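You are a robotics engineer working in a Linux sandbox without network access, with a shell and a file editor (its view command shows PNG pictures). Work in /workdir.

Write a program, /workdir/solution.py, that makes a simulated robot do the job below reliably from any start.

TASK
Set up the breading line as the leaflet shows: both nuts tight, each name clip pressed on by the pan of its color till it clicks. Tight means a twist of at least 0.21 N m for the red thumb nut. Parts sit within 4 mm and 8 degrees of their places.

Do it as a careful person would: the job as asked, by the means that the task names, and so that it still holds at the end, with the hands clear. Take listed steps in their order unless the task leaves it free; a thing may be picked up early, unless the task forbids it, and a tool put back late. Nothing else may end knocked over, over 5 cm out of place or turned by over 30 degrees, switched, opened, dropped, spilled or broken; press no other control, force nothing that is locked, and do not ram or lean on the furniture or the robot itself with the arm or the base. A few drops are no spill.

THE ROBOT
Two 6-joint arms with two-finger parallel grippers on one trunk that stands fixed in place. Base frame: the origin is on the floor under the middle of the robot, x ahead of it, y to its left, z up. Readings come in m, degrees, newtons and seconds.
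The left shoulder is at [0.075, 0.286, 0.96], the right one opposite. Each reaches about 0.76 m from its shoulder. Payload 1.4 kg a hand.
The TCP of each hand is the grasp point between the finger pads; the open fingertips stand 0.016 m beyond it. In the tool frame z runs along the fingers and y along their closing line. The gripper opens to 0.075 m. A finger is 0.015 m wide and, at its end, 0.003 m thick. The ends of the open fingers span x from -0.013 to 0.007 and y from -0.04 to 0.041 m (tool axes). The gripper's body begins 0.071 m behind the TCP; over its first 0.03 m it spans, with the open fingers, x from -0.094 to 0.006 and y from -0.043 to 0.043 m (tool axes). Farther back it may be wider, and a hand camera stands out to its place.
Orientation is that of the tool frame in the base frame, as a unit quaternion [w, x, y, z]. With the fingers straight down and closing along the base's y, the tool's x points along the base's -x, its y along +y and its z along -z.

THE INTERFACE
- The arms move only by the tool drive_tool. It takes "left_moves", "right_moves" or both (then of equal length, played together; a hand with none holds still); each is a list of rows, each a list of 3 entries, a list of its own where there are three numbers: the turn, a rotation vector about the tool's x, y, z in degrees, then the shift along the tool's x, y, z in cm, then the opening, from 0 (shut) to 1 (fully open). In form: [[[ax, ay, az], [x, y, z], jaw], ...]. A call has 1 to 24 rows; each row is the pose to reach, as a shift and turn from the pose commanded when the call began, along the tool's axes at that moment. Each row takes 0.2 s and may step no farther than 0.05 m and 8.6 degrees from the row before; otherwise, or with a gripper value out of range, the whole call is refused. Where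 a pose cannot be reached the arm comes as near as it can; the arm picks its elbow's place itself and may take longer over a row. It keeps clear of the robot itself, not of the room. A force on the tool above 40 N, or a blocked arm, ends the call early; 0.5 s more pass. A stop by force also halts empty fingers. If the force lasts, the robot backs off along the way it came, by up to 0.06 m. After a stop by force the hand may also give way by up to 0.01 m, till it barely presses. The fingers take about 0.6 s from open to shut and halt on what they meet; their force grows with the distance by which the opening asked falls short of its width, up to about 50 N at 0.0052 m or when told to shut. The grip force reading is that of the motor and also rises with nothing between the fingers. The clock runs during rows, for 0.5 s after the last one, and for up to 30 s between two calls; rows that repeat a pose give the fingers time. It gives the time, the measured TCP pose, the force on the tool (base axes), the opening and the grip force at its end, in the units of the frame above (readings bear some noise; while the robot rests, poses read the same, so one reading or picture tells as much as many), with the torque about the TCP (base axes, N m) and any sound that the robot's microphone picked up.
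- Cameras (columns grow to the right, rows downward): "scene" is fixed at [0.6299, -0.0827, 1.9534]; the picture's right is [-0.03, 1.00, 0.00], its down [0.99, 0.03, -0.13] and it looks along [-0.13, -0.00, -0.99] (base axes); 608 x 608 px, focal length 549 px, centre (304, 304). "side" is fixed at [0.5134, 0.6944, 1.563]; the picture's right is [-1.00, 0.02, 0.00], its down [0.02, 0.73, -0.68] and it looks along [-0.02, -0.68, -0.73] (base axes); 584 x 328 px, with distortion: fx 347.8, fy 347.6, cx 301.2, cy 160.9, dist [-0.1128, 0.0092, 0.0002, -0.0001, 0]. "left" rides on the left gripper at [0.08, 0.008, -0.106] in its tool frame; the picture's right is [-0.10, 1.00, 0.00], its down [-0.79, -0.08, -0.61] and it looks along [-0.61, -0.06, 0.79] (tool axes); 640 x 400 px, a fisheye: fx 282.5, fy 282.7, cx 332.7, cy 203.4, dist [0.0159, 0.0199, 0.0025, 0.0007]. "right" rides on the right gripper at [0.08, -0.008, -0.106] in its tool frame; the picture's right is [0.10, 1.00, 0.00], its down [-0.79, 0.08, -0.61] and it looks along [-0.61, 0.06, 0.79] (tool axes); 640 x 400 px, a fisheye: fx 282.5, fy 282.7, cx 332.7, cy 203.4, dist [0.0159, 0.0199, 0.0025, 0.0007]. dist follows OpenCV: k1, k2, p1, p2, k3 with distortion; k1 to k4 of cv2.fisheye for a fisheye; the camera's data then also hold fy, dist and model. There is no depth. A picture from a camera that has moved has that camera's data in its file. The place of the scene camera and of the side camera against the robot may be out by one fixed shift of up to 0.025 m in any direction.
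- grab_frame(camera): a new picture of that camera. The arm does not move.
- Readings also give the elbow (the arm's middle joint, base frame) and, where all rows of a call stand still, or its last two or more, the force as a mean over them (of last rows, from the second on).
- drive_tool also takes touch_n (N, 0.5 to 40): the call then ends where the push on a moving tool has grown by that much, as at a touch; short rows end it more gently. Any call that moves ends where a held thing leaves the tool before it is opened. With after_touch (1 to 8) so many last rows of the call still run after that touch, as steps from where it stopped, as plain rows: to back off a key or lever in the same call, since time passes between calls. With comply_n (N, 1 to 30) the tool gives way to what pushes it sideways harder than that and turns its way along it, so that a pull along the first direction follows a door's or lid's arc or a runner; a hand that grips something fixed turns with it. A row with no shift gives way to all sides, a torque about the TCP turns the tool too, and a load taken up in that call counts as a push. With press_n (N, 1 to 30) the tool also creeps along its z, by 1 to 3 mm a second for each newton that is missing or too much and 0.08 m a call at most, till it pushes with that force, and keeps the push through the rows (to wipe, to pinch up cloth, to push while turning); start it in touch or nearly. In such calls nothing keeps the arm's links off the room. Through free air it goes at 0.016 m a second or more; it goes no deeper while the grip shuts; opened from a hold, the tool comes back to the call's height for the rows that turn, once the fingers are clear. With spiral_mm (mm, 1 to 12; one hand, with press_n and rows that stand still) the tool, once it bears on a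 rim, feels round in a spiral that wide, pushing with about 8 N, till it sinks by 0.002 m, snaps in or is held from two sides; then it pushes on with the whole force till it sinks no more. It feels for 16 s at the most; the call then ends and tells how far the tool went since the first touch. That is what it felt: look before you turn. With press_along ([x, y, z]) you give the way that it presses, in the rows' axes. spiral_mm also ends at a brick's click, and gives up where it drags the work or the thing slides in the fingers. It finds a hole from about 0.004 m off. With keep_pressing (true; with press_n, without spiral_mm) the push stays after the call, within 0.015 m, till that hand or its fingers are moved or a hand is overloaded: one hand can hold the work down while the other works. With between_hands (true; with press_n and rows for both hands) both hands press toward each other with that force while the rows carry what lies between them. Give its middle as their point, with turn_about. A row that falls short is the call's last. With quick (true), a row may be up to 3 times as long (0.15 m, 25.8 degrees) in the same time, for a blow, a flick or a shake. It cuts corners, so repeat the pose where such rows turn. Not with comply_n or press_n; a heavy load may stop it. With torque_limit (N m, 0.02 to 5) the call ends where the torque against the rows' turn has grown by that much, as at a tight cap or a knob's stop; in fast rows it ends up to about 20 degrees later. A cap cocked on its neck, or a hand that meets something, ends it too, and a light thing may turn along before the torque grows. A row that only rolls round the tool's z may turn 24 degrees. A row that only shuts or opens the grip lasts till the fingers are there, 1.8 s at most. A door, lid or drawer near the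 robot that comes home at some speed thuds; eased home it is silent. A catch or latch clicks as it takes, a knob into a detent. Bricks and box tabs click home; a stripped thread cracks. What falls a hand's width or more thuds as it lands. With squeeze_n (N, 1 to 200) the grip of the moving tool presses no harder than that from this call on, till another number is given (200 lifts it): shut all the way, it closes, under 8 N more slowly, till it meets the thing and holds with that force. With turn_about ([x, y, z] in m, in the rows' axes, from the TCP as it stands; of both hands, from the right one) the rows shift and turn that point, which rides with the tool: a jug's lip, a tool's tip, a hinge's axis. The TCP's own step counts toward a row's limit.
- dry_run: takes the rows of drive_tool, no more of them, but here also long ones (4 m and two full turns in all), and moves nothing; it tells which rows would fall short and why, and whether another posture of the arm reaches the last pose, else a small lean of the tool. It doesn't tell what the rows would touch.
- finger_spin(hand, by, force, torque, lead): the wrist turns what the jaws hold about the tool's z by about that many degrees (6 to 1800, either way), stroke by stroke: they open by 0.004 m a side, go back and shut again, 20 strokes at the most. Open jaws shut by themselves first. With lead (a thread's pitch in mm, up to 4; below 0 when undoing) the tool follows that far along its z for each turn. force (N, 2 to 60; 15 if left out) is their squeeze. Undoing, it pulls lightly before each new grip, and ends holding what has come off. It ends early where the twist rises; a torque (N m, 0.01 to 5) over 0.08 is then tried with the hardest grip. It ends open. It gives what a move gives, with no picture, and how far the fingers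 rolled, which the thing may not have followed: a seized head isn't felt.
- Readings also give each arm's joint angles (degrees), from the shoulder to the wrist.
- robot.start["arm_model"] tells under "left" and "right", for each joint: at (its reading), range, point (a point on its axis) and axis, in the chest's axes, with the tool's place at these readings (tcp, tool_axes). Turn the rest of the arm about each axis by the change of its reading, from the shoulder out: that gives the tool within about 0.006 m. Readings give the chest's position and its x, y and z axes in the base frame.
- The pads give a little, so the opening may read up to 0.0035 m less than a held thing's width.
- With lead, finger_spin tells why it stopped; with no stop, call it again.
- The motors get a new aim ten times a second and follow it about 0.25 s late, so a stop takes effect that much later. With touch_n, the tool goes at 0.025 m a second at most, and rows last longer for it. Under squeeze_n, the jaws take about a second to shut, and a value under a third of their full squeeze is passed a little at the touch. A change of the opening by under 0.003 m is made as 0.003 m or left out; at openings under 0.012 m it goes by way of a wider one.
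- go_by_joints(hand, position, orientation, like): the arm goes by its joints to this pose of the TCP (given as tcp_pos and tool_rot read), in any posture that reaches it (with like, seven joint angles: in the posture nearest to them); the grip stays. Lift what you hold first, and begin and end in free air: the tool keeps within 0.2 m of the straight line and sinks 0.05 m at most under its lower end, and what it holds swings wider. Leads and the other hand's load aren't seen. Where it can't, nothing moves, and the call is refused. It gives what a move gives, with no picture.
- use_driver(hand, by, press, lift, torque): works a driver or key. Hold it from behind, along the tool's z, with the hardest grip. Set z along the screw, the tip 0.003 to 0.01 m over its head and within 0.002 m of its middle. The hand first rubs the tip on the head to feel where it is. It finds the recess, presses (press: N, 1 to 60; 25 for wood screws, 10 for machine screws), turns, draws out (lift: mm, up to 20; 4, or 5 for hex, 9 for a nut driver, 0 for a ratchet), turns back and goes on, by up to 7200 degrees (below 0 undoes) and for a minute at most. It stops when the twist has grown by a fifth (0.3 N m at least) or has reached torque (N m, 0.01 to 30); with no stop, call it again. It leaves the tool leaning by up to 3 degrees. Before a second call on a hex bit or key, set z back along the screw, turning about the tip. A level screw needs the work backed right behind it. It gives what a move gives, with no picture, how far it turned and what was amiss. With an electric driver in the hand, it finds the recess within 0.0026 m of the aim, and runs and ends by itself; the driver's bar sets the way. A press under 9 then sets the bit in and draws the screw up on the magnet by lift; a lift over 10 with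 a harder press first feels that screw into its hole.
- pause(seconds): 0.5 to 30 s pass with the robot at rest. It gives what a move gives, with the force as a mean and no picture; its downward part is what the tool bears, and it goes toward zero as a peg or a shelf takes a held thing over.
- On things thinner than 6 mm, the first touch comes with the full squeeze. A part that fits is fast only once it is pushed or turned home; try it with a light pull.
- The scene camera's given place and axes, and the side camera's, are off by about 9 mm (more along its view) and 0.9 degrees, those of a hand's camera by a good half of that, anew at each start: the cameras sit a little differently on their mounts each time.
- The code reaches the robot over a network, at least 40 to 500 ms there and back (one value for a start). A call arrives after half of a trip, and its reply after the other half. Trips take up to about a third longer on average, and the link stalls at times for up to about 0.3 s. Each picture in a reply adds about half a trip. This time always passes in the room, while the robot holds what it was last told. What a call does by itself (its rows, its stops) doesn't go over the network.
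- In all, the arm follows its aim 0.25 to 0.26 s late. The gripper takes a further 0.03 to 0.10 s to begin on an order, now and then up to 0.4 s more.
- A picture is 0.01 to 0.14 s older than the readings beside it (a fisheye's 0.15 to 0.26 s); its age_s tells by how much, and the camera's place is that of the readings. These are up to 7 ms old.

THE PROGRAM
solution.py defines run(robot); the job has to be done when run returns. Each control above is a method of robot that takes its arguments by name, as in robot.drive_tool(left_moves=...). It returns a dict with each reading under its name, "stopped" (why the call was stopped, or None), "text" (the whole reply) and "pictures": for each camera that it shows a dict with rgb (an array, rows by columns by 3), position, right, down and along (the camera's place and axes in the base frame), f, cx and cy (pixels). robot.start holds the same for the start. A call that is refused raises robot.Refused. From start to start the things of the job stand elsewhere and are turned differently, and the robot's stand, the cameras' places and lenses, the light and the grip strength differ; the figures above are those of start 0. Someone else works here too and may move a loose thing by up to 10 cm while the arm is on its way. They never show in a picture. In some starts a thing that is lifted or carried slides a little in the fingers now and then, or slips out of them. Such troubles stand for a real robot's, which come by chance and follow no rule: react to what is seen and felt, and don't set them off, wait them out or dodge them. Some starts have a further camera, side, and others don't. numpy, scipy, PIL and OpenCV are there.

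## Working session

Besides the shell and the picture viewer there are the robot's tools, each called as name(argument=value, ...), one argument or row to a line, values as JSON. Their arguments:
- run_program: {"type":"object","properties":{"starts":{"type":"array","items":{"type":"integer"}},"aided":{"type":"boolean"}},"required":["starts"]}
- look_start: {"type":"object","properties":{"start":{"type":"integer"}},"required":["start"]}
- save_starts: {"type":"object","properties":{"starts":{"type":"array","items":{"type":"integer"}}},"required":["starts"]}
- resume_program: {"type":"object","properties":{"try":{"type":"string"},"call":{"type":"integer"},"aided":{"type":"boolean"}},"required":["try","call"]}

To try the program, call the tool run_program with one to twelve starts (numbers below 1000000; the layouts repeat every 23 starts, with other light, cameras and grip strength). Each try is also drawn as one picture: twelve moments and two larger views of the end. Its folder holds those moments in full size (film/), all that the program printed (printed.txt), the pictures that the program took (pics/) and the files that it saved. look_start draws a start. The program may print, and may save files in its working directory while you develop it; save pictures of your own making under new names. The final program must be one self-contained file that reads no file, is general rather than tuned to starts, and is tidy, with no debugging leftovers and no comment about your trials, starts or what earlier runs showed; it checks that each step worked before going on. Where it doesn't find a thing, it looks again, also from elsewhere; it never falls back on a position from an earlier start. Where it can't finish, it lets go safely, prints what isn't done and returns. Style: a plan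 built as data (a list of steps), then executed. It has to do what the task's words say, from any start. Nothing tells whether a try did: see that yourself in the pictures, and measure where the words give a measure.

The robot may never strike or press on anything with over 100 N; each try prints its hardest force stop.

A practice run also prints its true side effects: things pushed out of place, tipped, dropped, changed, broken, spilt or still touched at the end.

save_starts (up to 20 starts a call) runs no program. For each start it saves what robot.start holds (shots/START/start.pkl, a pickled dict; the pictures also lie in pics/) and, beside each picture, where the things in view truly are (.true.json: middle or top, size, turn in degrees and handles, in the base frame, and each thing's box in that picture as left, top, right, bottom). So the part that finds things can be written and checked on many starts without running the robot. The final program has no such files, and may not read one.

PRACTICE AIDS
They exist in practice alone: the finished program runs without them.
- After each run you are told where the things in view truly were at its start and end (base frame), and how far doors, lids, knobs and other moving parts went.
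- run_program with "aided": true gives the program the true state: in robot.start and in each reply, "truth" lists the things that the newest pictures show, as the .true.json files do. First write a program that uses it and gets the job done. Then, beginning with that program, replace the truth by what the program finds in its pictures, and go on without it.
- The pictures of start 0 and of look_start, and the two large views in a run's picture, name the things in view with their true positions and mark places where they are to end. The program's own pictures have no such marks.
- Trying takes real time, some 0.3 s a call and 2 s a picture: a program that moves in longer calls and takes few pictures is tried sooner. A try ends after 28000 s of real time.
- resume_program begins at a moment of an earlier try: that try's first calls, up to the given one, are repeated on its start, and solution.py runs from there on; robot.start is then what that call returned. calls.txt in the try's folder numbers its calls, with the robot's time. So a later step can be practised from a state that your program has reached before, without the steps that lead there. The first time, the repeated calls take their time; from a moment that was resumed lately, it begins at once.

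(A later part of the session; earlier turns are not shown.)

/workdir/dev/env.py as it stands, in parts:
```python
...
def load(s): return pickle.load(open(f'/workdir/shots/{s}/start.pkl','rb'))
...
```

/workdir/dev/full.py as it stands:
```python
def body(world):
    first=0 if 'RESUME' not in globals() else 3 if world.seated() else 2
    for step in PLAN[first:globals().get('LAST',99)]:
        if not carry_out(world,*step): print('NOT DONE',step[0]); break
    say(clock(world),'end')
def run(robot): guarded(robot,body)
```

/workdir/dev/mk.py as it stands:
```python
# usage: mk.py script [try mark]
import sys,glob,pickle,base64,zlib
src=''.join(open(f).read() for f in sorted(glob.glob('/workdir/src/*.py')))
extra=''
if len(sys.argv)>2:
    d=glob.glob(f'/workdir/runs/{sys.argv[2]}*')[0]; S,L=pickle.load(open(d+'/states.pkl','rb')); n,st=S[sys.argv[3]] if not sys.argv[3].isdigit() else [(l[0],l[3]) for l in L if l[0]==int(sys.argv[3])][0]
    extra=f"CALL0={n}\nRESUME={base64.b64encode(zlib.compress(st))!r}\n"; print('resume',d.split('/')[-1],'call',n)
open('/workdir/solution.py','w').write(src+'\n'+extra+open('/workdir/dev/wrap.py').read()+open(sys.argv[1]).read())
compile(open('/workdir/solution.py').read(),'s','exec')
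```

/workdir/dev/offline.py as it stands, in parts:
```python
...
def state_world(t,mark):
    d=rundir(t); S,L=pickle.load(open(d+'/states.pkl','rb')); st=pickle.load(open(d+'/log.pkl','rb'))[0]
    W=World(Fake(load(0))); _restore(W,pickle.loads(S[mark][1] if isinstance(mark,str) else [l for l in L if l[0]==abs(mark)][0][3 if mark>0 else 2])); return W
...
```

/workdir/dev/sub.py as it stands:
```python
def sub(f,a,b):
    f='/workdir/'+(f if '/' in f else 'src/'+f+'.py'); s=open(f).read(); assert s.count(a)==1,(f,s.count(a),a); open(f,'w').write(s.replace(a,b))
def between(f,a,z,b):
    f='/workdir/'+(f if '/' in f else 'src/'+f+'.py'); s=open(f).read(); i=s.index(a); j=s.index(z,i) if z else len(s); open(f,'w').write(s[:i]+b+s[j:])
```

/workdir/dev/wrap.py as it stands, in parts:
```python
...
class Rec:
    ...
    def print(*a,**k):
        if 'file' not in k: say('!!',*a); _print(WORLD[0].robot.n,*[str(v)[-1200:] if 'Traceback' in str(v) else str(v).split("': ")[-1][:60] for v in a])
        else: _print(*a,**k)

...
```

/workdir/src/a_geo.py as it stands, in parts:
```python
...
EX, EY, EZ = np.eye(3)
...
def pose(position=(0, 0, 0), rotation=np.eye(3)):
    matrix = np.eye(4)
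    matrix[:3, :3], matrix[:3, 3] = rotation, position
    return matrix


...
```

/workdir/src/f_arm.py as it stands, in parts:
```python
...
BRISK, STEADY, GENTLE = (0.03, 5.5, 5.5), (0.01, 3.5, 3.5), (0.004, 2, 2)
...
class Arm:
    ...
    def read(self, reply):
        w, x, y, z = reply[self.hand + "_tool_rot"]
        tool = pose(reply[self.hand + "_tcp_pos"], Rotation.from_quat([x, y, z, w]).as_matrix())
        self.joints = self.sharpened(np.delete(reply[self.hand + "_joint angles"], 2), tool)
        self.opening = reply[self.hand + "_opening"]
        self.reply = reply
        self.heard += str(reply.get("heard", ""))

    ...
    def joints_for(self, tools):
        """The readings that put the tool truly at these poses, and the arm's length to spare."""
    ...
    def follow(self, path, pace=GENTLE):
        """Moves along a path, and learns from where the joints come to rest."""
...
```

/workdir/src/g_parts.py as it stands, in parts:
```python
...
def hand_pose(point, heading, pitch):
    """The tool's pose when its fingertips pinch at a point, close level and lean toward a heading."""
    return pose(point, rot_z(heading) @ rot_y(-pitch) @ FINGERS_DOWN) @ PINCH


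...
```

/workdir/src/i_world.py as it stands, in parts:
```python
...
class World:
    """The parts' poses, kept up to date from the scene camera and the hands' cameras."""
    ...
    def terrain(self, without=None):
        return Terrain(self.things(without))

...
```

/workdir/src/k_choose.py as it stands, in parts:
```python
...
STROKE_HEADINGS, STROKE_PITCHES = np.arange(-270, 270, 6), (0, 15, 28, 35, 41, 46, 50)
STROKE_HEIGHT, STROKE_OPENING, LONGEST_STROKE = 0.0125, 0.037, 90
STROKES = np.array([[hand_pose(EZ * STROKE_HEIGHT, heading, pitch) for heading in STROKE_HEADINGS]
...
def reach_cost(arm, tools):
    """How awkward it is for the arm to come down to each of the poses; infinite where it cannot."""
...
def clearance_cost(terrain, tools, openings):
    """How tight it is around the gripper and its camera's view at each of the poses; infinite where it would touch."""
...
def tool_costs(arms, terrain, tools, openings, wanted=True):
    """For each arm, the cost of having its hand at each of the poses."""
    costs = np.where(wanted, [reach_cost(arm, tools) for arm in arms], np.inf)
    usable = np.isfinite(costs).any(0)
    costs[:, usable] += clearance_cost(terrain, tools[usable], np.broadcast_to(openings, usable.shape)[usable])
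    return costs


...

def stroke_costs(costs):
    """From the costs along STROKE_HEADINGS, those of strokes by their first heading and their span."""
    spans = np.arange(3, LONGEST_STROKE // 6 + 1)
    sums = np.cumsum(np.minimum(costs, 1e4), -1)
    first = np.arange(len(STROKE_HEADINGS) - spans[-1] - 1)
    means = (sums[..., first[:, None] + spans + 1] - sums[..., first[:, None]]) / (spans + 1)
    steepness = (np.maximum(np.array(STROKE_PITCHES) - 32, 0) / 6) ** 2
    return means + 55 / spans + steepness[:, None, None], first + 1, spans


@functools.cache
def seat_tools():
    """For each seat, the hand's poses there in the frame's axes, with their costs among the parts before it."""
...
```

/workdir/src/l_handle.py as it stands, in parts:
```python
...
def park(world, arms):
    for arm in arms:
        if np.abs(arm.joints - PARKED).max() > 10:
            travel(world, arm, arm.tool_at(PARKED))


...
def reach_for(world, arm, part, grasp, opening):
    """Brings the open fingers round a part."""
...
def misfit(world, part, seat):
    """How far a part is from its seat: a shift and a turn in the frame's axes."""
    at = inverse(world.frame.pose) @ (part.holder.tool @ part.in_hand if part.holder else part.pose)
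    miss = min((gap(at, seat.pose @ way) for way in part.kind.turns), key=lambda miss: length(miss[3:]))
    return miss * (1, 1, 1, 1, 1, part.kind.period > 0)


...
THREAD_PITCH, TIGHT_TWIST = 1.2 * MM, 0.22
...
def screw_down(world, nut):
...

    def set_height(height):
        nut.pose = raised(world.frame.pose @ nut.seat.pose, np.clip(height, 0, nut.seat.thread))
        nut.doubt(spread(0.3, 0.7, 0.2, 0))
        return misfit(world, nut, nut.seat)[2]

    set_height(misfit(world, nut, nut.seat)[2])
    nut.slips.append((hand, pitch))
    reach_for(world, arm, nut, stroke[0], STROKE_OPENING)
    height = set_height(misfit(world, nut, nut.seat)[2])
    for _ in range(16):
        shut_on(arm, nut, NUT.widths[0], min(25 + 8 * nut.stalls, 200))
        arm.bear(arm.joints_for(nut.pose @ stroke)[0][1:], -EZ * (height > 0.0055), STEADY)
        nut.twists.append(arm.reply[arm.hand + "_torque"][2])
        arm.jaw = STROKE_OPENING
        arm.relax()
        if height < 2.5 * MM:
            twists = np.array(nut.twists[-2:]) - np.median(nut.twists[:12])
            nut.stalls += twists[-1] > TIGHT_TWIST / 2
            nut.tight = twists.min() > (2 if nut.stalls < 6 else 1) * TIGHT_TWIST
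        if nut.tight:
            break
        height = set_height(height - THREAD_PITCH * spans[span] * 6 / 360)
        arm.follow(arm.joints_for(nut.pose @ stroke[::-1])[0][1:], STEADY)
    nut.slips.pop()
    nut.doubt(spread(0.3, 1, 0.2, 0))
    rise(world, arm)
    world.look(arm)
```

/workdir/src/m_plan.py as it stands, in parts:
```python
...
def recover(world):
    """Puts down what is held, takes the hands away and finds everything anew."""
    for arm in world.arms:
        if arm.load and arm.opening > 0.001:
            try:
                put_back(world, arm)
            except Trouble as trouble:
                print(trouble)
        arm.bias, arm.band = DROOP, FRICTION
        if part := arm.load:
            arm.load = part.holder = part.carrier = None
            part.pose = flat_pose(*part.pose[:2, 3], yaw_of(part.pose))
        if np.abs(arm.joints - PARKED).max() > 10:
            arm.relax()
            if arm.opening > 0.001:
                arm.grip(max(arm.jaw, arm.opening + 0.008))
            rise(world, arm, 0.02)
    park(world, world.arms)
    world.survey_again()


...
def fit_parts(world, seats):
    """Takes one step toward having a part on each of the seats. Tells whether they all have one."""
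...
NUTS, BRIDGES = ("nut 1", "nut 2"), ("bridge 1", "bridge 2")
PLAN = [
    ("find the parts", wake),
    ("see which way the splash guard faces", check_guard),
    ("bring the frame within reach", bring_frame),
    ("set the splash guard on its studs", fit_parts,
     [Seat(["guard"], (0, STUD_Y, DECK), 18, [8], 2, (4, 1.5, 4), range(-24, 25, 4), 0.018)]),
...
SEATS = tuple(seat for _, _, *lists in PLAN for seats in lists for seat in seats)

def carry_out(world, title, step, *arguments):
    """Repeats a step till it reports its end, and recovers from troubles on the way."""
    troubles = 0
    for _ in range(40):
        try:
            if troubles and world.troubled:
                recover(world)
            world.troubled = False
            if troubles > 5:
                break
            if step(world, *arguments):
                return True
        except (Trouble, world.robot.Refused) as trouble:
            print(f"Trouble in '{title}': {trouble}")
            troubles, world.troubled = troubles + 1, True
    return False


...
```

```bash
cd /workdir && cat src/d_view.py; cat dev/offline.py dev/smoke.py
```

```text
# ---------------------------------------------------------------- pictures and fitting shapes to them

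EDGE_CONTRAST = 3.0


class View:
    """One picture with its camera's lens and stated pose."""

    def __init__(self, picture):
        self.rgb = np.ascontiguousarray(picture["rgb"])
        u, _, vt = np.linalg.svd(np.array([picture["right"], picture["down"], picture["along"]]).T)
        self.stated = pose(picture["position"], u @ vt)
        self.focal = np.array([picture["f"], picture.get("fy", picture["f"])])
        self.centre = np.array([picture["cx"], picture["cy"]])
        self.dist = picture.get("dist")
        self.fisheye = picture.get("model") == "fisheye"
        self.smooth = cv2.GaussianBlur(self.rgb.astype(np.float32), (0, 0), 0.6)
        self.usable = np.zeros(self.rgb.shape[:2], np.uint8)
        self.usable[3:-3, 3:-3] = 1
        if self.fisheye:
            lit = (cv2.blur(self.smooth.max(-1), (5, 5)) > 14).astype(np.uint8)
            self.usable &= cv2.erode(lit, np.ones((7, 7), np.uint8))

    def project(self, points):
        """The pixels of points given in the camera's axes."""
        plane, depth = points[..., :2], points[..., 2:]
        if self.fisheye:
            radius = length(plane)[..., None] + 1e-12
            angle = np.arctan2(radius, depth)
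            plane = plane / radius * angle * np.polyval([*self.dist[3::-1], 1], np.minimum(angle, 1.6) ** 2)
        else:
            plane = plane / np.maximum(depth, 1e-3)
            if self.dist is not None:
                square = np.minimum((plane ** 2).sum(-1, keepdims=True), 2.0)
                plane = plane * (1 + square * (self.dist[0] + square * self.dist[1]))
        return self.centre + self.focal * plane

    def shows(self, pixels):
        height, width = self.usable.shape
        column, row = np.clip(pixels + 0.5, 0, (width - 1, height - 1)).astype(int).T
        return self.usable[row, column].T > 0

    def sample(self, pixels):
        pixels = pixels.astype(np.float32)
        return cv2.remap(self.smooth, pixels[..., 0], pixels[..., 1], cv2.INTER_CUBIC,
                         borderMode=cv2.BORDER_REPLICATE)

    def from_above(self, camera, grid):
        """The picture's colours at a grid of points, and where it shows them."""
        points = apply(inverse(camera), grid)
        pixels = self.project(points)
        return self.sample(pixels), self.shows(pixels) & (points[..., 2] > 0)

    def edge_profiles(self, pixels, normals, reach):
        """Offsets along each normal, and the strength (0 to 1) of an edge across it at each offset."""
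        offsets = np.arange(-reach - 1, reach + 1.1, 0.5)
        line = pixels[:, None] + offsets[None, :, None] * normals[:, None]
        along = (normals[:, ::-1] * (1, -1))[:, None]
        colour = sum(self.sample(line + k * along) for k in (-2, -1, 0, 1, 2)) / 5
        slope = length(colour[:, 4:] - colour[:, :-4]) + length(colour[:, 3:-1] - colour[:, 1:-3])
        contrast = slope / np.sqrt(colour[:, 2:-2].mean(-1).clip(0) + 20)
        return offsets[2:-2], contrast ** 2 / (contrast ** 2 + EDGE_CONTRAST ** 2)


class Body:
    """A shape at a pose, with the doubt about that pose. It may ride on another body or on the camera.
    Rounded edges make a thing look a little smaller or larger than it is; its stretch takes that up."""

    def __init__(self, name, shape, at, spread, carrier=None):
        self.name, self.shape, self.pose, self.carrier = name, shape, at, carrier
        self.stretch, self.cov = np.zeros(3), np.zeros((9, 9))
        self.doubt(spread)
        self.seen = self.matched = 0.0

    def doubt(self, deviations):
        """Sets the doubt about the pose, from standard deviations or a covariance."""
        self.cov[:6], self.cov[:, :6] = 0, 0
        self.cov[:6, :6] = np.diag(deviations ** 2) if deviations.ndim == 1 else deviations

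    def move_to(self, at):
        """Sets the pose; the doubt about it turns along."""
        turned = at[:3, :3] @ self.pose[:3, :3].T
        turned = block_diag(turned, turned, np.eye(3))
        self.pose, self.cov = at, turned @ self.cov @ turned.T

    @property
    def agreement(self):
        return self.matched / max(self.seen, 1e-6)


def spread(shift, height, tilt, yaw):
    """Standard deviations of a pose, from mm and degrees."""
    return np.array([shift * MM, shift * MM, height * MM, tilt * DEG, tilt * DEG, yaw * DEG])


class Fit:
    """Moves a camera and bodies, within their covariances, till the bodies' edges lie on the picture's.
    Screens are further bodies that only hide what lies behind them."""

    def __init__(self, view, camera, camera_cov, bodies, screens=()):
        self.view, self.bodies, self.screens = view, bodies, screens
        self.starts = [camera] + [body.pose for body in bodies]
        names = ["camera"] + [body.name for body in bodies]
        self.carriers = np.array([names.index(body.carrier) if body.carrier in names else -1 for body in bodies])
        self.prior = block_diag(camera_cov, np.zeros((3, 3)), *[body.cov for body in bodies])
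        self.prior += 1e-14 * np.eye(len(self.prior))
        self.stiffness = inverse(self.prior)
        self.state = np.zeros(len(self.prior))
        self.cov = self.prior
        self.camera = camera

    def poses(self, state):
        poses = [nudge(start, step[:6]) for start, step in zip(self.starts, state.reshape(-1, 9))]
        return poses[0], [at if k < 0 else poses[k] @ inverse(self.starts[k]) @ at
                          for k, at in zip(self.carriers, poses[1:])]

    def choose_samples(self):
        """Keeps the edge samples that nothing hides."""
        camera, poses = self.poses(self.state)
        eye, into_camera = camera[:3, 3], inverse(camera)
        edges = [body.shape.edges(apply(inverse(at), eye)) for body, at in zip(self.bodies, poses)]
        owner = np.concatenate([np.full(len(points), k) for k, (points, _) in enumerate(edges)])
        world = np.vstack([apply(at, points) for at, (points, _) in zip(poses, edges)])
        keep = np.flatnonzero(self.view.shows(self.view.project(apply(into_camera, world))))
        for body, at in [*zip(self.bodies, poses), *((body, body.pose) for body in self.screens)]:
            keep = keep[~body.shape.hides(apply(inverse(at), eye), apply(inverse(at), world[keep]))]
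        self.owner = owner[keep]
        self.points = np.vstack([points for points, _ in edges])[keep]
        self.steps = np.vstack([steps for _, steps in edges])[keep]

    def linearise(self, state):
        """The samples' pixels, normals and weights, and how the state moves them along the normals."""
        camera, poses = self.poses(state)
        at = np.array(poses)[self.owner]
        stretches = state.reshape(-1, 9)[1:, 6:] + [body.stretch for body in self.bodies]
        arm = np.einsum("nij,nj->ni", at[:, :3, :3], self.points * (1 + stretches[self.owner]))
        sight = arm + at[:, :3, 3] - camera[:3, 3]
        pixels = self.view.project(sight @ camera[:3, :3])
        slopes = np.stack([self.view.project((sight + 1e-5 * axis) @ camera[:3, :3]) - pixels
                           for axis in np.eye(3)], -1) / 1e-5
        along = np.einsum("nij,njk,nk->ni", slopes, at[:, :3, :3], self.steps)
        normals = unit(along[:, ::-1] * (1, -1))
        push = np.einsum("ni,nij->nj", normals, slopes)
        swell = np.einsum("ni,nij->nj", push, at[:, :3, :3]) * self.points
        jacobian = np.zeros((len(pixels), len(poses) + 1, 9))
        jacobian[np.arange(len(pixels)), self.owner + 1] = np.c_[push, np.cross(arm, push), swell]
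        jacobian[:, 0, :6] = -np.c_[push, np.cross(sight, push)]
        for k in set(self.carriers) - {-1}:
            riding = self.carriers[self.owner] == k
            lever = sight[riding] + camera[:3, 3] - [camera, *poses][k][:3, 3]
            jacobian[riding, k, :6] += np.c_[push[riding], np.cross(lever, push[riding])]
        return pixels, normals, np.minimum(length(along) / 5, 1.0), jacobian.reshape(len(pixels), -1)

    def search(self, draws=3000, best=5):
        """The most promising of many states drawn from the prior."""
        pixels, normals, weight, jacobian = self.linearise(self.state)
        random = np.random.default_rng(0)
        pick = random.random(len(weight)) < weight * 500 / weight.sum()
        pixels, normals, jacobian = pixels[pick], normals[pick], jacobian[pick]
        white = random.standard_normal((draws, len(self.state))) * random.uniform(0.3, 1.3, (draws, 1))
        states = white @ np.linalg.cholesky(self.prior).T
        shifts = states @ jacobian.T
        reach = int(np.clip(np.percentile(np.abs(shifts), 99), 6, 70))
        _, strength = self.view.edge_profiles(pixels, normals, reach)
        width = 1 + 2 * max(2, reach // 4)
        strength = cv2.blur(cv2.dilate(strength, np.ones((1, width), np.uint8)), (width, 1))
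        index = np.clip((shifts + reach) * 2 + 0.5, 0, 4 * reach).astype(int)
        return states[np.argsort(-strength[np.arange(len(pixels)), index].sum(1))[:best]]

    def settle(self, state, widths):
        """Pulls the samples onto nearby edges, from ever nearer by. Gives the state and its score."""
        for width in widths:
            pixels, normals, weight, jacobian = self.linearise(state)
            offsets, strength = self.view.edge_profiles(pixels, normals, int(2 * width + 2))
            before, middle, after = strength[:, :-2], strength[:, 1:-1], strength[:, 2:]
            peaks = middle * ((middle > before) & (middle >= after))
            places = offsets[1:-1] + 0.25 * ((after - before) / (2 * middle - before - after + 1e-6)).clip(-1, 1)
            for _ in range(3):
                pull = peaks * np.exp(-0.5 * (places / width) ** 2)
                total = pull.sum(1)
                miss = (pull * places).sum(1) / (total + 1e-9)
                trust = weight * total / (total + 0.3) / max(width, 0.8) ** 2
                normal = (jacobian.T * trust) @ jacobian + self.stiffness
                step = np.linalg.solve(normal, jacobian.T @ (trust * miss) - self.stiffness @ state)
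                state = state + step
                places = places - (jacobian @ step)[:, None]
        self.cov, self.weight = inverse(normal), weight
        self.match = (peaks * np.exp(-0.5 * places ** 2)).max(1)
        return state, weight @ self.match - 0.25 * state @ self.stiffness @ state

    def solve(self, search=False):
        """Does the fit and writes the results to self.camera and the bodies."""
        self.choose_samples()
        if len(self.owner) >= 10:
            tries = [self.settle(self.state, (4, 2.5, 1.5))]
            if search:
                tries += [self.settle(state, (6, 4, 2.5, 1.5)) for state in self.search()]
            self.state = max(tries, key=lambda outcome: outcome[1])[0]
            self.choose_samples()
        for body in self.bodies:
            body.seen = body.matched = 0.0
        self.score = 0.0
        if len(self.owner) >= 10:
            self.state, self.score = self.settle(self.state, (2, 1.4, 1.0, 0.8))
            self.camera, poses = self.poses(self.state)
            for k, (body, at) in enumerate(zip(self.bodies, poses)):
                own, block = self.owner == k, slice(9 * k + 9, 9 * k + 18)
                body.pose, body.cov = at, self.cov[block, block].copy()
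                body.stretch = body.stretch + self.state[block][6:]
                body.seen, body.matched = self.weight[own].sum(), self.weight[own] @ self.match[own]
        return self


exec(open('/workdir/dev/env.py').read())
LEAF=pickle.load(open('/workdir/leaf.pkl','rb'))
def truth_world(s):
    st=load(s); R=Fake(st); W=World(R); th=truth(s)
    for p in W.parts.values():
        o=[o for o in th if o['name']==tname(p.name)][0]; th.remove(o); p.pose=true_pose(o)
    W.leaflet=LEAF[s%23]
    return W
def _restore(world,st):
    arms={a.hand:a for a in world.arms}; vars(world).update(st['world'])
    for n,d in st['parts'].items():
        p=world.parts[n]; vars(p).update(d); p.holder=arms.get(p.holder); p.seat=None if p.seat is None else SEATS[p.seat]
    for h,d in st['arms'].items():
        a=arms[h]; vars(a).update(d); a.load=world.parts.get(a.load)
def rundir(t): return glob.glob(f'/workdir/runs/{t}*')[0]
def state_world(t,mark):
    d=rundir(t); S,L=pickle.load(open(d+'/states.pkl','rb')); st=pickle.load(open(d+'/log.pkl','rb'))[0]
    W=World(Fake(load(0))); _restore(W,pickle.loads(S[mark][1] if isinstance(mark,str) else [l for l in L if l[0]==abs(mark)][0][3 if mark>0 else 2])); return W
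def pictures(t,n0=None):
    d=rundir(t); st,log=pickle.load(open(d+'/log.pkl','rb')); total=len(open(d+'/calls.txt').read().strip().split('\n')); n=total-sum(l[0]!='note' for l in log); P={}
    for name,k,r in log:
        if name=='note': continue
        n+=1
        if name=='grab_frame': P[n]=list(r['pictures'].values())[0]; P[n]['rgb']=cv2.imdecode(P[n]['rgb'],1)
    return P
exec(open('/workdir/dev/offline.py').read())
class Sim:
    class Refused(Exception): pass
    def __init__(s,n):
        s.start=load(n); s.q={h:np.delete(s.start[h+'_joint angles'],2) for h in SIDE}; s.T={h:forward(h,s.q[h]) for h in SIDE}; s.o={h:.075 for h in SIDE}; s.t=0; s.width=0.02; s.n=0; s.tq=0
    def reply(s):
        d=dict(stopped=None,text='',heard='snap',time_s=s.t); s.n+=1
        for h in SIDE:
            T=forward(h,s.q[h]); x,y,z,w=Rotation.from_matrix(T[:3,:3]).as_quat()
            d.update({h+'_tool_rot':[w,x,y,z],h+'_tcp_pos':T[:3,3],h+'_joint angles':np.insert(s.q[h],2,0),h+'_opening':s.o[h],h+'_torque':[0,0,s.tq],h+'_ft_force':[0,0,0]})
        return d
    def go_by_joints(s,**k): return s.reply()
    def drive_tool(s,**k):
        for h in SIDE:
            if h+'_moves' in k:
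                r=k[h+'_moves']; T0=s.T[h]; b=FRICTION*np.random.uniform(.85,1.15,6)
                for row in r:
                    s.T[h]=T0@pose(np.array(row[1])/100,turn(np.array(row[0])*DEG)); c=backward(h,s.T[h])[0]-DROOP; w=b+LOADED_FRICTION*SHOULDER*np.sin(c.clip(0)*DEG); s.q[h]=np.clip(s.q[h],c-w,c+w)
                s.o[h]=r[-1][2]*.075 or s.width; s.t+=len(r)*.2+.8
        return s.reply()
def look(self,arm,target=None):
    self.robot.t+=.6
    for p in self.parts.values():
        p.seen=p.matched=20.
        if p.holder: p.pose=p.holder.tool@p.in_hand
World.look=look; Part.refitted=lambda s,*a:s; World.survey_again=lambda s:None
_s=shut_on
def shut_on(arm,part,width,*k): arm.robot.width=width; arm.robot.tq=0.6*(len(part.twists)>28); _s(arm,part,width,*k)
held_fast=lambda *a:True
_mv=move
def move(w,p,way,seat=None): print('  ',p.name,way.arm.hand,'%.0f'%way.cost,way.spot is None,end=';'); _mv(w,p,way,seat)
_tf=tow_frame
def tow_frame(w,t): _tf(w,t); print('tow',t.frames[-1][:2,3],w.frame.pose[:2,3])
for s in map(int,sys.argv[1:]):
    W0=truth_world(s); R=Sim(s); W=World(R); W.leaflet=W0.leaflet
    for n,p in W.parts.items(): p.pose=W0.parts[n].pose
    W.outline_table(); t0=time.time()
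    for step in PLAN[1:]: print(step[0],carry_out(W,*step),round(R.t),R.n,round(time.time()-t0))
```

```bash
cd /workdir && ls runs | tr '\n' ' '; echo; grep -h -B3 -A3 "STOP" runs/*/trace.txt | grep -v "look" | cut -c1-170 | head -60; grep -l STOP runs/*/trace.txt
```

```text
003_start6 004_start0 005_start21 006_start21 007_start0 007_start13 007_start19 007_start2 007_start21 007_start5 008_start21 009_start21 010_start21 011_start21 012_start46 013_start47 013_start48 013_start52 013_start55 013_start60 013_start61 013_start65 013_start68 014_start21 015_start21 016_start21 017_start21 018_start21 019_start21 020_start21 021_start21 022_start7 023_start21 024_start21 025_start21 026_start21 027_start21 028_start21 029_start0 029_start10 029_start14 029_start17 029_start22 029_start7 030_start14 031_start14 032_start14 033_start0 034_start7 035_start0 035_start10 035_start14 035_start17 035_start22 035_start7 036_start0 037_start23 037_start33 037_start43 038_start100 038_start101 038_start102 038_start103 038_start104 038_start112 038_start95 038_start96 039_start95 040_start95 041_start95 
 201  479s   pick -> open 8.3 off [-0.2 -0.   2.  -0.1 -4.1  0. ] 0.89/242
!!   STOP 208 stopped in row 16 (left hand): the force on the tool passed its limit at 41 N (the readings are from after the stop); the commanded pose is now the measured
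!! pans: the left arm was stopped: stopped in row 16 (left hand): the force on the tool passed its limit at 41 N (the readings are from after the stop); the commanded pos
 209  504s recover 
--
 393  903s   pick -> open 3.0 off [-0.  -0.5 -1.8 -0.5 -0.2  0. ] 0.62/404
!!   STOP 404 stopped in row 24 (right hand): the arm was blocked; the commanded pose is now the measured one
!! grids: the right arm was stopped: stopped in row 24 (right hand): the arm was blocked; the commanded pose is now the measured one
 405  945s recover 
!!   STOP 411 stopped in row 9 (right hand): the arm was blocked (hand on something outside); the commanded pose is now the measured one
!! the right arm was stopped: stopped in row 9 (right hand): the arm was blocked (hand on something outside); the commanded pose is now the measured one
 418  981s   recover -> 0.26 0.87 0.00 0.72 0.79 0.79 0.25 0.37 0.78 0.92 0.61
 418  981s move draining grid right p41 h2 t0 cost 2.4 seat
--
 433 1014s   pick -> open 3.0 off [ 0.1 -0.5  2.  -0.3  0.2  0. ] 0.65/274
!!   STOP 445 stopped in row 18 (right hand): the arm was blocked; the commanded pose is now the measured one
!! grids: the right arm was stopped: stopped in row 18 (right hand): the arm was blocked; the commanded pose is now the measured one
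 446 1063s recover 
!!   STOP 447 stopped in row 24 (right hand): the arm was blocked; the commanded pose is now the measured one
!! the right arm was stopped: stopped in row 24 (right hand): the arm was blocked; the commanded pose is now the measured one
 454 1082s   recover -> 0.26 0.87 0.00 0.42 0.80 0.79 0.00 0.31 0.78 0.92 0.61
!! NOT DONE grids
--
!! drip bridges: the frame is not where it was expected
 492 1178s recover 
!!   STOP 496 stopped in row 12 (right hand): the force on the tool passed its limit at 40 N (the readings are from after the stop); the commanded pose is now the measure
!! the right arm was stopped: stopped in row 12 (right hand): the force on the tool passed its limit at 40 N (the readings are from after the stop); the commanded pose is
 503 1202s   recover -> 0.27 0.87 0.00 0.41 0.79 0.79 0.00 0.42 0.78 0.92 0.61
 503 1202s move bridge 2 right p20 h0 t0 cost 0.3 seat
--
 583 1393s   pick -> open 51.3 off [ 0.4  2.6  1.1  0.4  0.3 -1.1] 0.72/61
!!   STOP 584 stopped in row 18 (right hand): the force on the tool passed its limit at 40 N (the readings are from after the stop); the commanded pose is now the measure
!! name clips: the right arm was stopped: stopped in row 18 (right hand): the force on the tool passed its limit at 40 N (the readings are from after the stop); the comma
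 585 1399s recover 
--
 623 1479s   pick -> open 51.3 off [ 0.8  4.2  1.8 -1.6  0.4 -0.4] 0.68/62
!!   STOP 624 stopped in row 22 (right hand): the arm was blocked (hand on something outside); the commanded pose is now the measured one
!! name clips: the right arm was stopped: stopped in row 22 (right hand): the arm was blocked (hand on something outside); the commanded pose is now the measured one
 625 1486s recover 
--
 319  723s   pick -> open 8.3 off [-0.2 -0.   4.2  0.3 -4.6 -0.3] 0.73/231
!!   STOP 320 stopped in row 21 (left hand): the held thing left the tool; the commanded pose is now the measured one
!! pans: the left arm was stopped: stopped in row 21 (left hand): the held thing left the tool; the commanded pose is now the measured one
 321  730s recover 
 328  742s   recover -> 0.88 0.18 0.56 0.75 0.76 0.84 0.83 0.89 0.88 0.73 0.85 0.95 0.77
--
 349  790s   let_go -> draining grid (208.7 -185.2 z-2.3 yaw93.4 tilt0.2) 0.68/595 TRUE(210 -184 z0 yaw-86 tilt0)
 349  790s move draining grid left p20 h2 t0 cost 0.8 seat
!!   STOP 352 stopped in row 4 (left hand): the force on the tool passed its limit at 40 N (the readings are from after the stop); the commanded pose is now the measured 
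!! grids: the left arm was stopped: stopped in row 4 (left hand): the force on the tool passed its limit at 40 N (the readings are from after the stop); the commanded pos
 353  802s recover 
 358  808s   recover -> 0.89 0.27 0.32 0.75 0.76 0.84 0.82 0.88 0.87 0.73 0.84 0.96 0.77
--
 369  839s recover 
 374  845s   recover -> 0.88 0.28 0.64 0.75 0.77 0.84 0.83 0.89 0.88 0.72 0.85 0.96 0.77
 374  845s move bridge 1 left p35 h0 t0 cost 1.2 seat
!!   STOP 375 stopped in row 20 (left hand): the force on the tool passed its limit at 43 N (the readings are from after the stop); the commanded pose is now the measured
!! drip bridges: the left arm was stopped: stopped in row 20 (left hand): the force on the tool passed its limit at 43 N (the readings are from after the stop); the comma
 376  858s recover 
 382  869s   recover -> 0.88 0.25 0.62 0.76 0.77 0.84 0.82 0.89 0.88 0.72 0.85 0.96 0.77
runs/029_start0/trace.txt
runs/029_start10/trace.txt
runs/029_start17/trace.txt
runs/029_start22/trace.txt
runs/035_start7/trace.txt
runs/037_start33/trace.txt
runs/038_start102/trace.txt
runs/038_start104/trace.txt
runs/041_start95/trace.txt
```

```bash
cd /workdir && grep -l "left the tool" runs/*/trace.txt runs/*/calls.txt runs/*/printed.txt 2>/dev/null; for f in $(grep -l "left the tool" runs/*/trace.txt); do echo $f; grep -B4 -A4 "STOP.*left the tool" $f | grep -v look | cut -c1-150; done; cat > dev/t_slip.py <<'E'
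import pickle,glob,numpy as np
for d in sorted(glob.glob('/workdir/runs/*')):
    try: st,log=pickle.load(open(d+'/log.pkl','rb'))
    except Exception as e: continue
    log=[l for l in log if l[0]!='note']
    for i,(name,k,r) in enumerate(log):
        if name!='grab_frame' and r.get('stopped') and 'left the tool' in r['stopped']:
            h='left' if 'left_moves' in k else 'right'; print(d)
            for name,k,r in log[max(0,i-7):i+2]:
                if name=='grab_frame': print('  pic'); continue
                print('  ',r['time_s'],len(k.get(h+'_moves',[])),r[h+'_tcp_pos'],r[h+'_opening'],k.get('squeeze_n'),(r['stopped'] or '')[:50],r.get('heard'))
E
python dev/t_slip.py
```

```text
runs/029_start17/trace.txt
runs/035_start7/trace.txt
runs/038_start104/trace.txt
runs/029_start17/printed.txt
runs/029_start17/trace.txt
 319  723s   pick -> open 8.3 off [-0.2 -0.   4.2  0.3 -4.6 -0.3] 0.73/231
!!   STOP 320 stopped in row 21 (left hand): the held thing left the tool; the commanded pose is now the measured one
!! pans: the left arm was stopped: stopped in row 21 (left hand): the held thing left the tool; the commanded pose is now the measured one
 321  730s recover 
 328  742s   recover -> 0.88 0.18 0.56 0.75 0.76 0.84 0.83 0.89 0.88 0.73 0.85 0.95 0.77
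!! NOT DONE pans
runs/035_start7/trace.txt
 208  524s   pick -> open 8.4 off [-1.2  0.2 -1.  -5.3  0.4  0.1] 0.75/246
!! STOP 209 stopped in row 7 (left hand): the held thing left the tool; the commanded pose is now the 
!! pans: the left arm was stopped: stopped in row 7 (left hand): the held thing left the tool; the commanded pose is now the measured one
 210  530s recover 
 216  543s   recover -> 0.86 0.81 0.83 0.76 0.82 0.77 0.77 0.81 0.86 0.84
 216  543s move orange pan left p35 h13 t0 cost 2.5 seat
runs/038_start104/trace.txt
1484 2668s   pick -> open 3.1 off [ 0.  -0.4 -0.2  0.7  0.2  0.1] 0.64/283
!! STOP 1485 stopped in row 8 (right hand): the held thing left the tool; the commanded pose is now the
!! Trouble in 'lay the grids in their pans': the right arm was stopped: stopped in row 8 (right hand): the held thing left the tool; the commanded pos
1486 2674s recover 
1491 2684s   recover -> 0.78 0.81 0.81 0.93 0.86 0.83 0.66
1491 2684s move draining grid right p35 h0 t0 cost 3.9 seatTraceback (most recent call last):
  File "/workdir/dev/t_slip.py", line 6, in <module>
    for i,(name,k,r) in enumerate(log):
          ^^^^^^^^^^
ValueError: not enough values to unpack (expected 3, got 2)
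```

```bash
cd /workdir && sed -i "s#for d in sorted(glob.glob('/workdir/runs/\*')):#for d in ['/workdir/runs/029_start17','/workdir/runs/035_start7','/workdir/runs/038_start104']:#" dev/t_slip.py && python dev/t_slip.py; for d in runs/029* runs/035* runs/037* runs/038* runs/039* runs/041*; do echo -n "$d $(grep -c 'pick ->' $d/trace.txt); "; done; grep -h "did not\|not where\|does not\|cannot" runs/038*/trace.txt | cut -c1-140
```

```text
/workdir/runs/029_start17
   716.5 8 [0.3285, 0.4374, 0.8054] 0.02 None  None
  pic
   719.3 10 [0.3283, 0.4367, 0.7911] 0.02 None  None
  pic
   720.6 2 [0.3294, 0.4376, 0.7934] 0.0087 200  None
   723.2 10 [0.3282, 0.437, 0.8094] 0.0083 None  None
  pic
   728.8 24 [0.5797, 0.24, 0.8837] 0.0 None stopped in row 21 (left hand): the held thing left None
   729.7 0 [0.5798, 0.2403, 0.8837] 0.0 None  None
/workdir/runs/035_start7
   515.1 11 [0.4061, 0.2213, 0.8075] 0.02 None  None
  pic
   519.0 10 [0.4061, 0.2207, 0.7937] 0.02 None  None
  pic
   521.4 2 [0.4073, 0.222, 0.7947] 0.0096 200  None
   524.4 10 [0.4071, 0.2225, 0.8131] 0.0084 None  None
  pic
   529.0 24 [0.4098, 0.2131, 0.8873] 0.0 None stopped in row 7 (left hand): the held thing left  None
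   530.1 0 [0.4098, 0.2134, 0.8872] 0.0 None  None
/workdir/runs/038_start104
   2657.9 7 [0.5339, -0.5454, 0.7863] 0.016 None  None
   2660.3 8 [0.531, -0.5452, 0.7798] 0.016 None  None
   2662.4 7 [0.5335, -0.5445, 0.7816] 0.016 None  None
   2664.5 7 [0.5316, -0.5447, 0.7814] 0.016 None  None
   2665.8 2 [0.5318, -0.5447, 0.7816] 0.0031 200  None
   2668.5 10 [0.5308, -0.5438, 0.7943] 0.0031 None  None
  pic
   2672.6 24 [0.522, -0.5378, 0.9036] 0.0 None stopped in row 8 (right hand): the held thing left None
   2673.5 0 [0.522, -0.5376, 0.9035] 0.0 None  None
runs/029_start0 13; runs/029_start10 13; runs/029_start14 15; runs/029_start17 8; runs/029_start22 13; runs/029_start7 13; runs/035_start0 4; runs/035_start10 1; runs/035_start14 20; runs/035_start17 3; runs/035_start22 11; runs/035_start7 8; runs/037_start23 25; runs/037_start33 6; runs/037_start43 11; runs/038_start100 6; runs/038_start101 6; runs/038_start102 23; runs/038_start103 6; runs/038_start104 21; runs/038_start112 29; runs/038_start95 11; runs/038_start96 24; runs/039_start95 4; runs/041_start95 15; !! Trouble in 'set the splash guard on its studs': the guard cannot be reached
!! Trouble in 'set the splash guard on its studs': the guard cannot be reached
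!! Trouble in 'set the splash guard on its studs': the guard cannot be reached
!! Trouble in 'set the splash guard on its studs': the guard cannot be reached
!! Trouble in 'set the splash guard on its studs': the guard cannot be reached
!! Trouble in 'bring the frame within reach': the starch clip is not where it was expected
!! Trouble in 'bring the frame within reach': the frame is not where it was expected
!! Trouble in 'set the splash guard on its studs': the guard cannot be reached
!! Trouble in 'set the splash guard on its studs': the guard cannot be reached
!! Trouble in 'set the splash guard on its studs': the guard cannot be reached
!! Trouble in 'set the splash guard on its studs': the guard cannot be reached
!! Trouble in 'set the splash guard on its studs': the guard cannot be reached
!! Trouble in 'set the splash guard on its studs': the guard cannot be reached
!! Trouble in 'press the name clips on': the frame is not where it was expected
!! Trouble in 'press the name clips on': the frame is not where it was expected
!! Trouble in 'press the name clips on': the egg clip does not go onto its seat
!! Trouble in 'press the name clips on': the egg clip does not go onto its seat
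!! Trouble in 'press the name clips on': the egg clip does not go onto its seat
!! Trouble in 'bring the frame within reach': the frame is not where it was expected
!! Trouble in 'set the splash guard on its studs': the guard cannot be reached
!! Trouble in 'set the splash guard on its studs': the guard cannot be reached
!! Trouble in 'set the splash guard on its studs': the guard cannot be reached
!! Trouble in 'set the splash guard on its studs': the guard cannot be reached
!! Trouble in 'set the splash guard on its studs': the guard cannot be reached
!! Trouble in 'set the splash guard on its studs': the guard cannot be reached
!! Trouble in 'set the thumb nuts on the studs': the nut 2 does not go onto its seat
!! Trouble in 'set the thumb nuts on the studs': the nut 2 does not go onto its seat
!! Trouble in 'set the thumb nuts on the studs': the nut 2 does not go onto its seat
!! Trouble in 'lay the grids in their pans': the draining grid is not where it was expected
!! Trouble in 'lay the grids in their pans': the frame is not where it was expected
!! Trouble in 'lay the grids in their pans': the draining grid does not sit right
!! Trouble in 'lay the grids in their pans': the draining grid is not where it was expected
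!! Trouble in 'lay the grids in their pans': the draining grid is not where it was expected
!! Trouble in 'set the splash guard on its studs': the guard does not go onto its seat
!! Trouble in 'lay the grids in their pans': the sifting grid is not where it was expected
!! Trouble in 'set the drip bridges over the joints': the bridge 1 cannot be put down the way it is held
!! Trouble in 'stand the fork cup in its hole': the cup does not sit right
!! Trouble in 'stand the fork cup in its hole': the cup does not sit right
!! Trouble in 'stand the fork cup in its hole': the frame is not where it was expected
!! Trouble in 'stand the fork cup in its hole': the cup is not where it was expected
!! Trouble in 'stand the fork cup in its hole': the cup is not where it was expected
!! Trouble in 'stand the fork cup in its hole': the cup is not where it was expected
!! Trouble in 'set the splash guard on its studs': the guard does not go onto its seat
!! Trouble in 'set the thumb nuts on the studs': the nut 2 does not go onto its seat
!! Trouble in 'set the thumb nuts on the studs': the nut 1 does not go onto its seat
!! Trouble in 'set the thumb nuts on the studs': the nut 2 does not go onto its seat
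!! Trouble in 'set the thumb nuts on the studs': the nut 2 does not sit right
!! Trouble in 'set the thumb nuts on the studs': the nut 2 is not where it was expected
!! Trouble in 'set the thumb nuts on the studs': the nut 2 is not where it was expected
!! Trouble in 'set the splash guard on its studs': the guard is not where it was expected
!! Trouble in 'set the thumb nuts on the studs': the nut 1 does not sit right
!! Trouble in 'set the thumb nuts on the studs': the nut 1 is not where it was expected
!! Trouble in 'set the thumb nuts on the studs': the nut 1 is not where it was expected
!! Trouble in 'set the thumb nuts on the studs': the nut 1 cannot be put down the way it is held
```

```bash
cd /workdir && export OMP_NUM_THREADS=1 OPENBLAS_NUM_THREADS=1; cp -r src /tmp/src_041; cat > dev/t_str.py <<'E'
exec(open('/workdir/dev/offline.py').read())
np.set_printoptions(precision=1,suppress=True,linewidth=250)
W=state_world('041_start95','m613')
for H in (0.0125,0.0155):
  S=np.array([[hand_pose(EZ*H,h,p) for h in STROKE_HEADINGS] for p in STROKE_PITCHES])
  for nm in NUTS:
    nut=W.parts[nm]; tools=W.frame.pose@nut.seat.pose@S; T=W.terrain(nut)
    c=tool_costs(W.arms,T,tools,STROKE_OPENING); costs,firsts,spans=stroke_costs(c)
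    hand,pitch,first,span=np.unravel_index(costs.argmin(),costs.shape)
    sl=slice(firsts[first]-2,firsts[first]+spans[span]+3)
    print(H,nm,hand,STROKE_PITCHES[pitch],STROKE_HEADINGS[firsts[first]],spans[span]*6,'%.1f'%costs.min(),'by pitch',costs[hand].min((1,2)))
    print('  clear',clearance_cost(T,tools[pitch,sl],STROKE_OPENING)); print('  reach',reach_cost(W.arms[hand],tools[pitch,sl]))
E
python dev/t_str.py
```

```text
0.0125 nut 1 0 35 0 54 7.1 by pitch [10003.7 10003.7    10.7     7.1     7.4     9.9    13.3]
  clear [0.  0.  0.  0.  0.  0.  0.  0.  0.  0.4 1.2 3.  inf inf]
  reach [inf inf 1.7 0.7 0.3 0.2 0.1 0.  0.  0.  0.  0.  0.  0. ]
0.0125 nut 2 1 35 132 54 6.8 by pitch [12.5 15.6  7.3  6.8  7.4 10.  13.3]
  clear [inf inf 1.2 0.4 0.  0.  0.  0.  0.  0.  0.  0.  0.  0.4]
  reach [0.  0.  0.  0.  0.  0.  0.  0.  0.1 0.3 0.6 1.8 inf inf]
0.0155 nut 1 0 35 0 54 7.2 by pitch [10003.7 10003.7    12.3     7.2     7.4     9.9    13.3]
  clear [0.  0.  0.  0.  0.  0.  0.  0.  0.  0.4 1.2 3.  inf inf]
  reach [inf inf 1.8 0.8 0.3 0.2 0.1 0.1 0.  0.  0.  0.  0.  0. ]
0.0155 nut 2 1 35 126 60 6.4 by pitch [12.6 10.1  7.8  6.4  7.4 10.1 13.4]
  clear [inf inf 3.  1.2 0.4 0.  0.  0.  0.  0.  0.  0.  0.  0.  0.4]
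  reach [0.  0.  0.  0.  0.  0.  0.  0.  0.  0.1 0.3 0.7 1.9 inf inf]
```

```bash
cd /workdir && export OMP_NUM_THREADS=1 OPENBLAS_NUM_THREADS=1; cat > /tmp/e1.py <<'E'
exec(open('/workdir/dev/sub.py').read())
sub('k_choose','= 0.0125, 0.037, 90','= 0.0155, 0.037, 90')
between('k_choose','def stroke_costs','@functools.cache\ndef seat_tools','''def stroke_costs(costs):
    """From the costs along STROKE_HEADINGS, those of strokes by their first heading and their span."""
    costs, spans = np.minimum(costs, 1e4), np.arange(3, LONGEST_STROKE // 6 + 1)
    sums, first = np.cumsum(costs, -1), np.arange(1, len(STROKE_HEADINGS) - spans[-1])[:, None]
    means = (sums[..., first + spans] - sums[..., first - 1]) / (spans + 1)
    ends = costs[..., first] + costs[..., first + spans]
    steepness = (np.maximum(np.array(STROKE_PITCHES) - 32, 0) / 6) ** 2
    return means + 0.3 * ends + 55 / spans + steepness[:, None, None], first[:, 0], spans


''')
sub('l_handle','''    reach_for(world, arm, nut, stroke[0], STROKE_OPENING)
    height = set_height(misfit(world, nut, nut.seat)[2])
    for _ in range(16):
''','''    back = stroke[len(stroke) // 2::-1]
    reach_for(world, arm, nut, back[0], STROKE_OPENING)
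    height = set_height(misfit(world, nut, nut.seat)[2])
    for _ in range(16):
        arm.follow(arm.joints_for(nut.pose @ back)[0][1:], STEADY)
''')
sub('l_handle','''        height = set_height(height - THREAD_PITCH * spans[span] * 6 / 360)
        arm.follow(arm.joints_for(nut.pose @ stroke[::-1])[0][1:], STEADY)
''','''        height, back = set_height(height - THREAD_PITCH * spans[span] * 6 / 360), stroke[::-1]
''')
E
python /tmp/e1.py; python dev/t_str.py | tail -6; cat dev/sub.py; cat dev/env.py | head -40
```

```text
0.0155 nut 1 0 41 0 60 8.6 by pitch [16003.7 16003.7    13.8     8.6     8.6    10.6    13.7]
  clear [0.  0.  0.  0.  0.  0.  0.  0.  0.  0.  0.  0.4 1.2 3.  inf]
  reach [inf 2.3 0.7 0.2 0.1 0.  0.  0.  0.  0.  0.  0.  0.  0.  0. ]
0.0155 nut 2 1 35 132 54 7.8 by pitch [15.5 12.7  9.2  7.8  8.5 10.8 14. ]
  clear [inf 3.  1.2 0.4 0.  0.  0.  0.  0.  0.  0.  0.  0.  0.4]
  reach [0.  0.  0.  0.  0.  0.  0.  0.  0.1 0.3 0.7 1.9 inf inf]
def sub(f,a,b):
    f='/workdir/'+(f if '/' in f else 'src/'+f+'.py'); s=open(f).read(); assert s.count(a)==1,(f,s.count(a),a); open(f,'w').write(s.replace(a,b))
def between(f,a,z,b):
    f='/workdir/'+(f if '/' in f else 'src/'+f+'.py'); s=open(f).read(); i=s.index(a); j=s.index(z,i) if z else len(s); open(f,'w').write(s[:i]+b+s[j:])
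import pickle,json,glob,sys,time,os
for _f in [f[9:] for f in sorted(glob.glob('/workdir/src/*.py'))]+['dev/models.py']: exec(compile(open('/workdir/'+_f).read(),_f,'exec'))
np.set_printoptions(suppress=True,precision=2,linewidth=220)
def load(s): return pickle.load(open(f'/workdir/shots/{s}/start.pkl','rb'))
def truth(s):
    out={}
    for c in ('scene','side','left','right'):
        try: t=json.load(open(f'/workdir/shots/{s}/pics/000_{c}.true.json'))['things']
        except FileNotFoundError: continue
        for o in t: out[(o['name'],tuple(o['centre']))]=o
    return [o for o in out.values() if o['name'] in KIND]
def toolpose(d,h):
    q=d[h+'_tool_rot']; return pose(d[h+'_tcp_pos'],Rotation.from_quat([q[1],q[2],q[3],q[0]]).as_matrix())
def g6(v): return np.r_[v[:3]/MM,v[3:]/DEG]
def draw(fit,sc=2,rot=True,gamma=0.8):
    im=cv2.resize((255*(fit.view.rgb/255.)**gamma).astype('u1'),None,fx=sc,fy=sc,interpolation=cv2.INTER_CUBIC)
    if len(fit.owner)>=10:
        px=fit.linearise(fit.state)[0]
        for p,m in zip(px,getattr(fit,'match',np.zeros(len(px)))):
            cv2.circle(im,tuple(int(v) for v in ((p+.5)*sc-.5)*8),6,(0,255,0) if m>0.3 else (255,0,255),-1,cv2.LINE_AA,3)
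    return im[::-1,::-1].copy() if rot and fit.view.fisheye else im
def sheet(ims,nc,out='/workdir/v/a.png'):
    h=max(i.shape[0] for i in ims);w=max(i.shape[1] for i in ims)
    ims=[cv2.copyMakeBorder(i,0,h-i.shape[0],0,w-i.shape[1],0) for i in ims]
    while len(ims)%nc: ims.append(np.zeros_like(ims[0]))
    cv2.imwrite(out,np.vstack([np.hstack(ims[i:i+nc]) for i in range(0,len(ims),nc)])[...,::-1])
def rough_mask(view,tool,opening):
    cam=inverse(view.stated)@tool
    g=opening/2/MM
    hulls=[[(x,s*(g+y),z) for x,y,z in[(8,-2,20),(-14,-2,20),(8,5,20),(-14,5,20),(10,-3,-70),(-90,-3,-70),(10,32,-60),(-90,32,-60)]] for s in(-1,1)]
    hulls+=[[(x,y,z) for x in(-100,10) for y in(-62,62) for z in(-66,-160)]]
    for h in hulls:
        h=np.array(h)*MM; t=np.linspace(0,1,7)[:,None,None,None]
        P=(h[:,None]*t+h[None]*(1-t)).reshape(-1,3)
        cv2.fillConvexPoly(view.usable,cv2.convexHull(view.project(apply(cam,P)).astype('i4')),0)
def ray(view,px):
    p=(np.asarray(px,float)-view.centre)/view.focal; r=length(p); a=r.copy() if np.ndim(r) else r
    if view.fisheye:
        for _ in range(20): a=r/np.polyval([*view.dist[3::-1],1],a**2)
        return np.r_[p/r*np.sin(a),np.cos(a)]
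```

```bash
cd /workdir && export OMP_NUM_THREADS=1 OPENBLAS_NUM_THREADS=1; cat > /tmp/e2.py <<'E'
exec(open('/workdir/dev/sub.py').read())
sub('m_plan','''    park(world, world.arms)
    return fit_parts(world, SEATS)
''','''    park(world, world.arms)
    return all(part.seat for part in doubtful)
''')
sub('m_plan','''PLAN = [
    ("find the parts", wake),
    ("see which way the splash guard faces", check_guard),
    ("bring the frame within reach", bring_frame),
''','''PREPARATION = [
    ("find the parts", wake),
    ("see which way the splash guard faces", check_guard),
    ("bring the frame within reach", bring_frame),
]
PLAN = PREPARATION + [
''')
between('m_plan','def carry_out',None,'''def carry_out(world, number):
    """Repeats a step of the plan till it reports its end, and recovers from troubles on the way.
    An earlier step of the assembly that has come undone goes first."""
    troubles = 0
    for _ in range(40):
        try:
            if world.troubled:
                recover(world)
            world.troubled = False
            if troubles > 5:
                break
            if all(step(world, *arguments) for _, step, *arguments in PLAN[min(number, len(PREPARATION)):number + 1]):
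                return True
        except (Trouble, world.robot.Refused) as trouble:
            print(f"Trouble in '{PLAN[number][0]}': {trouble}")
            troubles, world.troubled = troubles + 1, True
    return False


def run(robot):
    world = World(robot)
    for number in range(len(PLAN)):
        if not carry_out(world, number):
            print("Not done:", "; ".join(title for title, *_ in PLAN[number:]))
            return
    print("The breading line is set up.")
''')
sub('dev/full.py','''    for step in PLAN[first:globals().get('LAST',99)]:
        if not carry_out(world,*step): print('NOT DONE',step[0]); break''','''    for k in range(len(PLAN))[first:globals().get('LAST',99)]:
        if not carry_out(world,k): print('NOT DONE',PLAN[k][0]); break''')
sub('dev/smoke.py','for step in PLAN[1:]: print(step[0],carry_out(W,*step)','for k in range(1,len(PLAN)): print(PLAN[k][0],carry_out(W,k)')
E
python /tmp/e2.py; (python dev/smoke.py 5 > /tmp/s5.txt 2>&1 &  python dev/smoke.py 19 > /tmp/s19.txt 2>&1; wait); cut -c1-250 /tmp/s5.txt /tmp/s19.txt
```

```text
see which way the splash guard faces True 10 3 0
   nut 1 left 7 False;   nut 2 right 6 False;   egg clip left 8 False;   crumbs clip right 6 False;   starch clip right 9 False;   guard left 12 False;tow [0.46 0.09] [0.45 0.09]
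bring the frame within reach True 309 97 43
   guard left 3 True;set the splash guard on its studs True 384 120 44
   nut 2 right 1 True;   nut 1 left 2 True;set the thumb nuts on the studs True 499 154 49
tighten the thumb nuts True 1438 452 53
   white pan left 1 True;   orange pan left 1 True;   yellow pan left 4 True;hang the pans in the frame True 1579 497 60
   draining grid right 3 True;   sifting grid right 18 False;   sifting grid right 7 True;lay the grids in their pans True 1721 540 71
   bridge 2 right 1 True;   bridge 1 right 6 True;set the drip bridges over the joints True 1809 569 74
   crumbs clip right 1 True;   egg clip right 1 True;   starch clip right 3 True;press the name clips on True 1948 616 79
   cup right 3 True;stand the fork cup in its hole True 1992 629 79
check the whole line True 2013 635 80
see which way the splash guard faces True 10 3 0
   nut 1 left 6 False;   crumbs clip right 6 False;   starch clip right 6 False;   guard left 7 False;tow [0.41 0.11] [0.4  0.11]
bring the frame within reach True 215 70 47
   guard left 2 True;set the splash guard on its studs True 330 113 48
   nut 2 right 0 True;   nut 1 left 1 True;set the thumb nuts on the studs True 436 147 51
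tighten the thumb nuts True 1635 534 56
   orange pan left 0 True;   white pan left 1 True;   yellow pan left 7 False;   yellow pan left 1 True;hang the pans in the frame True 1805 589 73
   sifting grid right 0 True;   draining grid right 3 True;lay the grids in their pans True 1901 619 75
   bridge 1 right 1 True;   bridge 2 left 2 True;set the drip bridges over the joints True 1996 648 78
   starch clip right 1 True;   crumbs clip left 1 True;   egg clip left 2 True;press the name clips on True 2171 703 82
   cup right 7 False;   cup left 0 True;stand the fork cup in its hole True 2281 736 89
check the whole line True 2295 739 89
```

```bash
cd /workdir && python dev/mk.py dev/full.py && cp -r src /tmp/src_042
```

```text
(no output)
```

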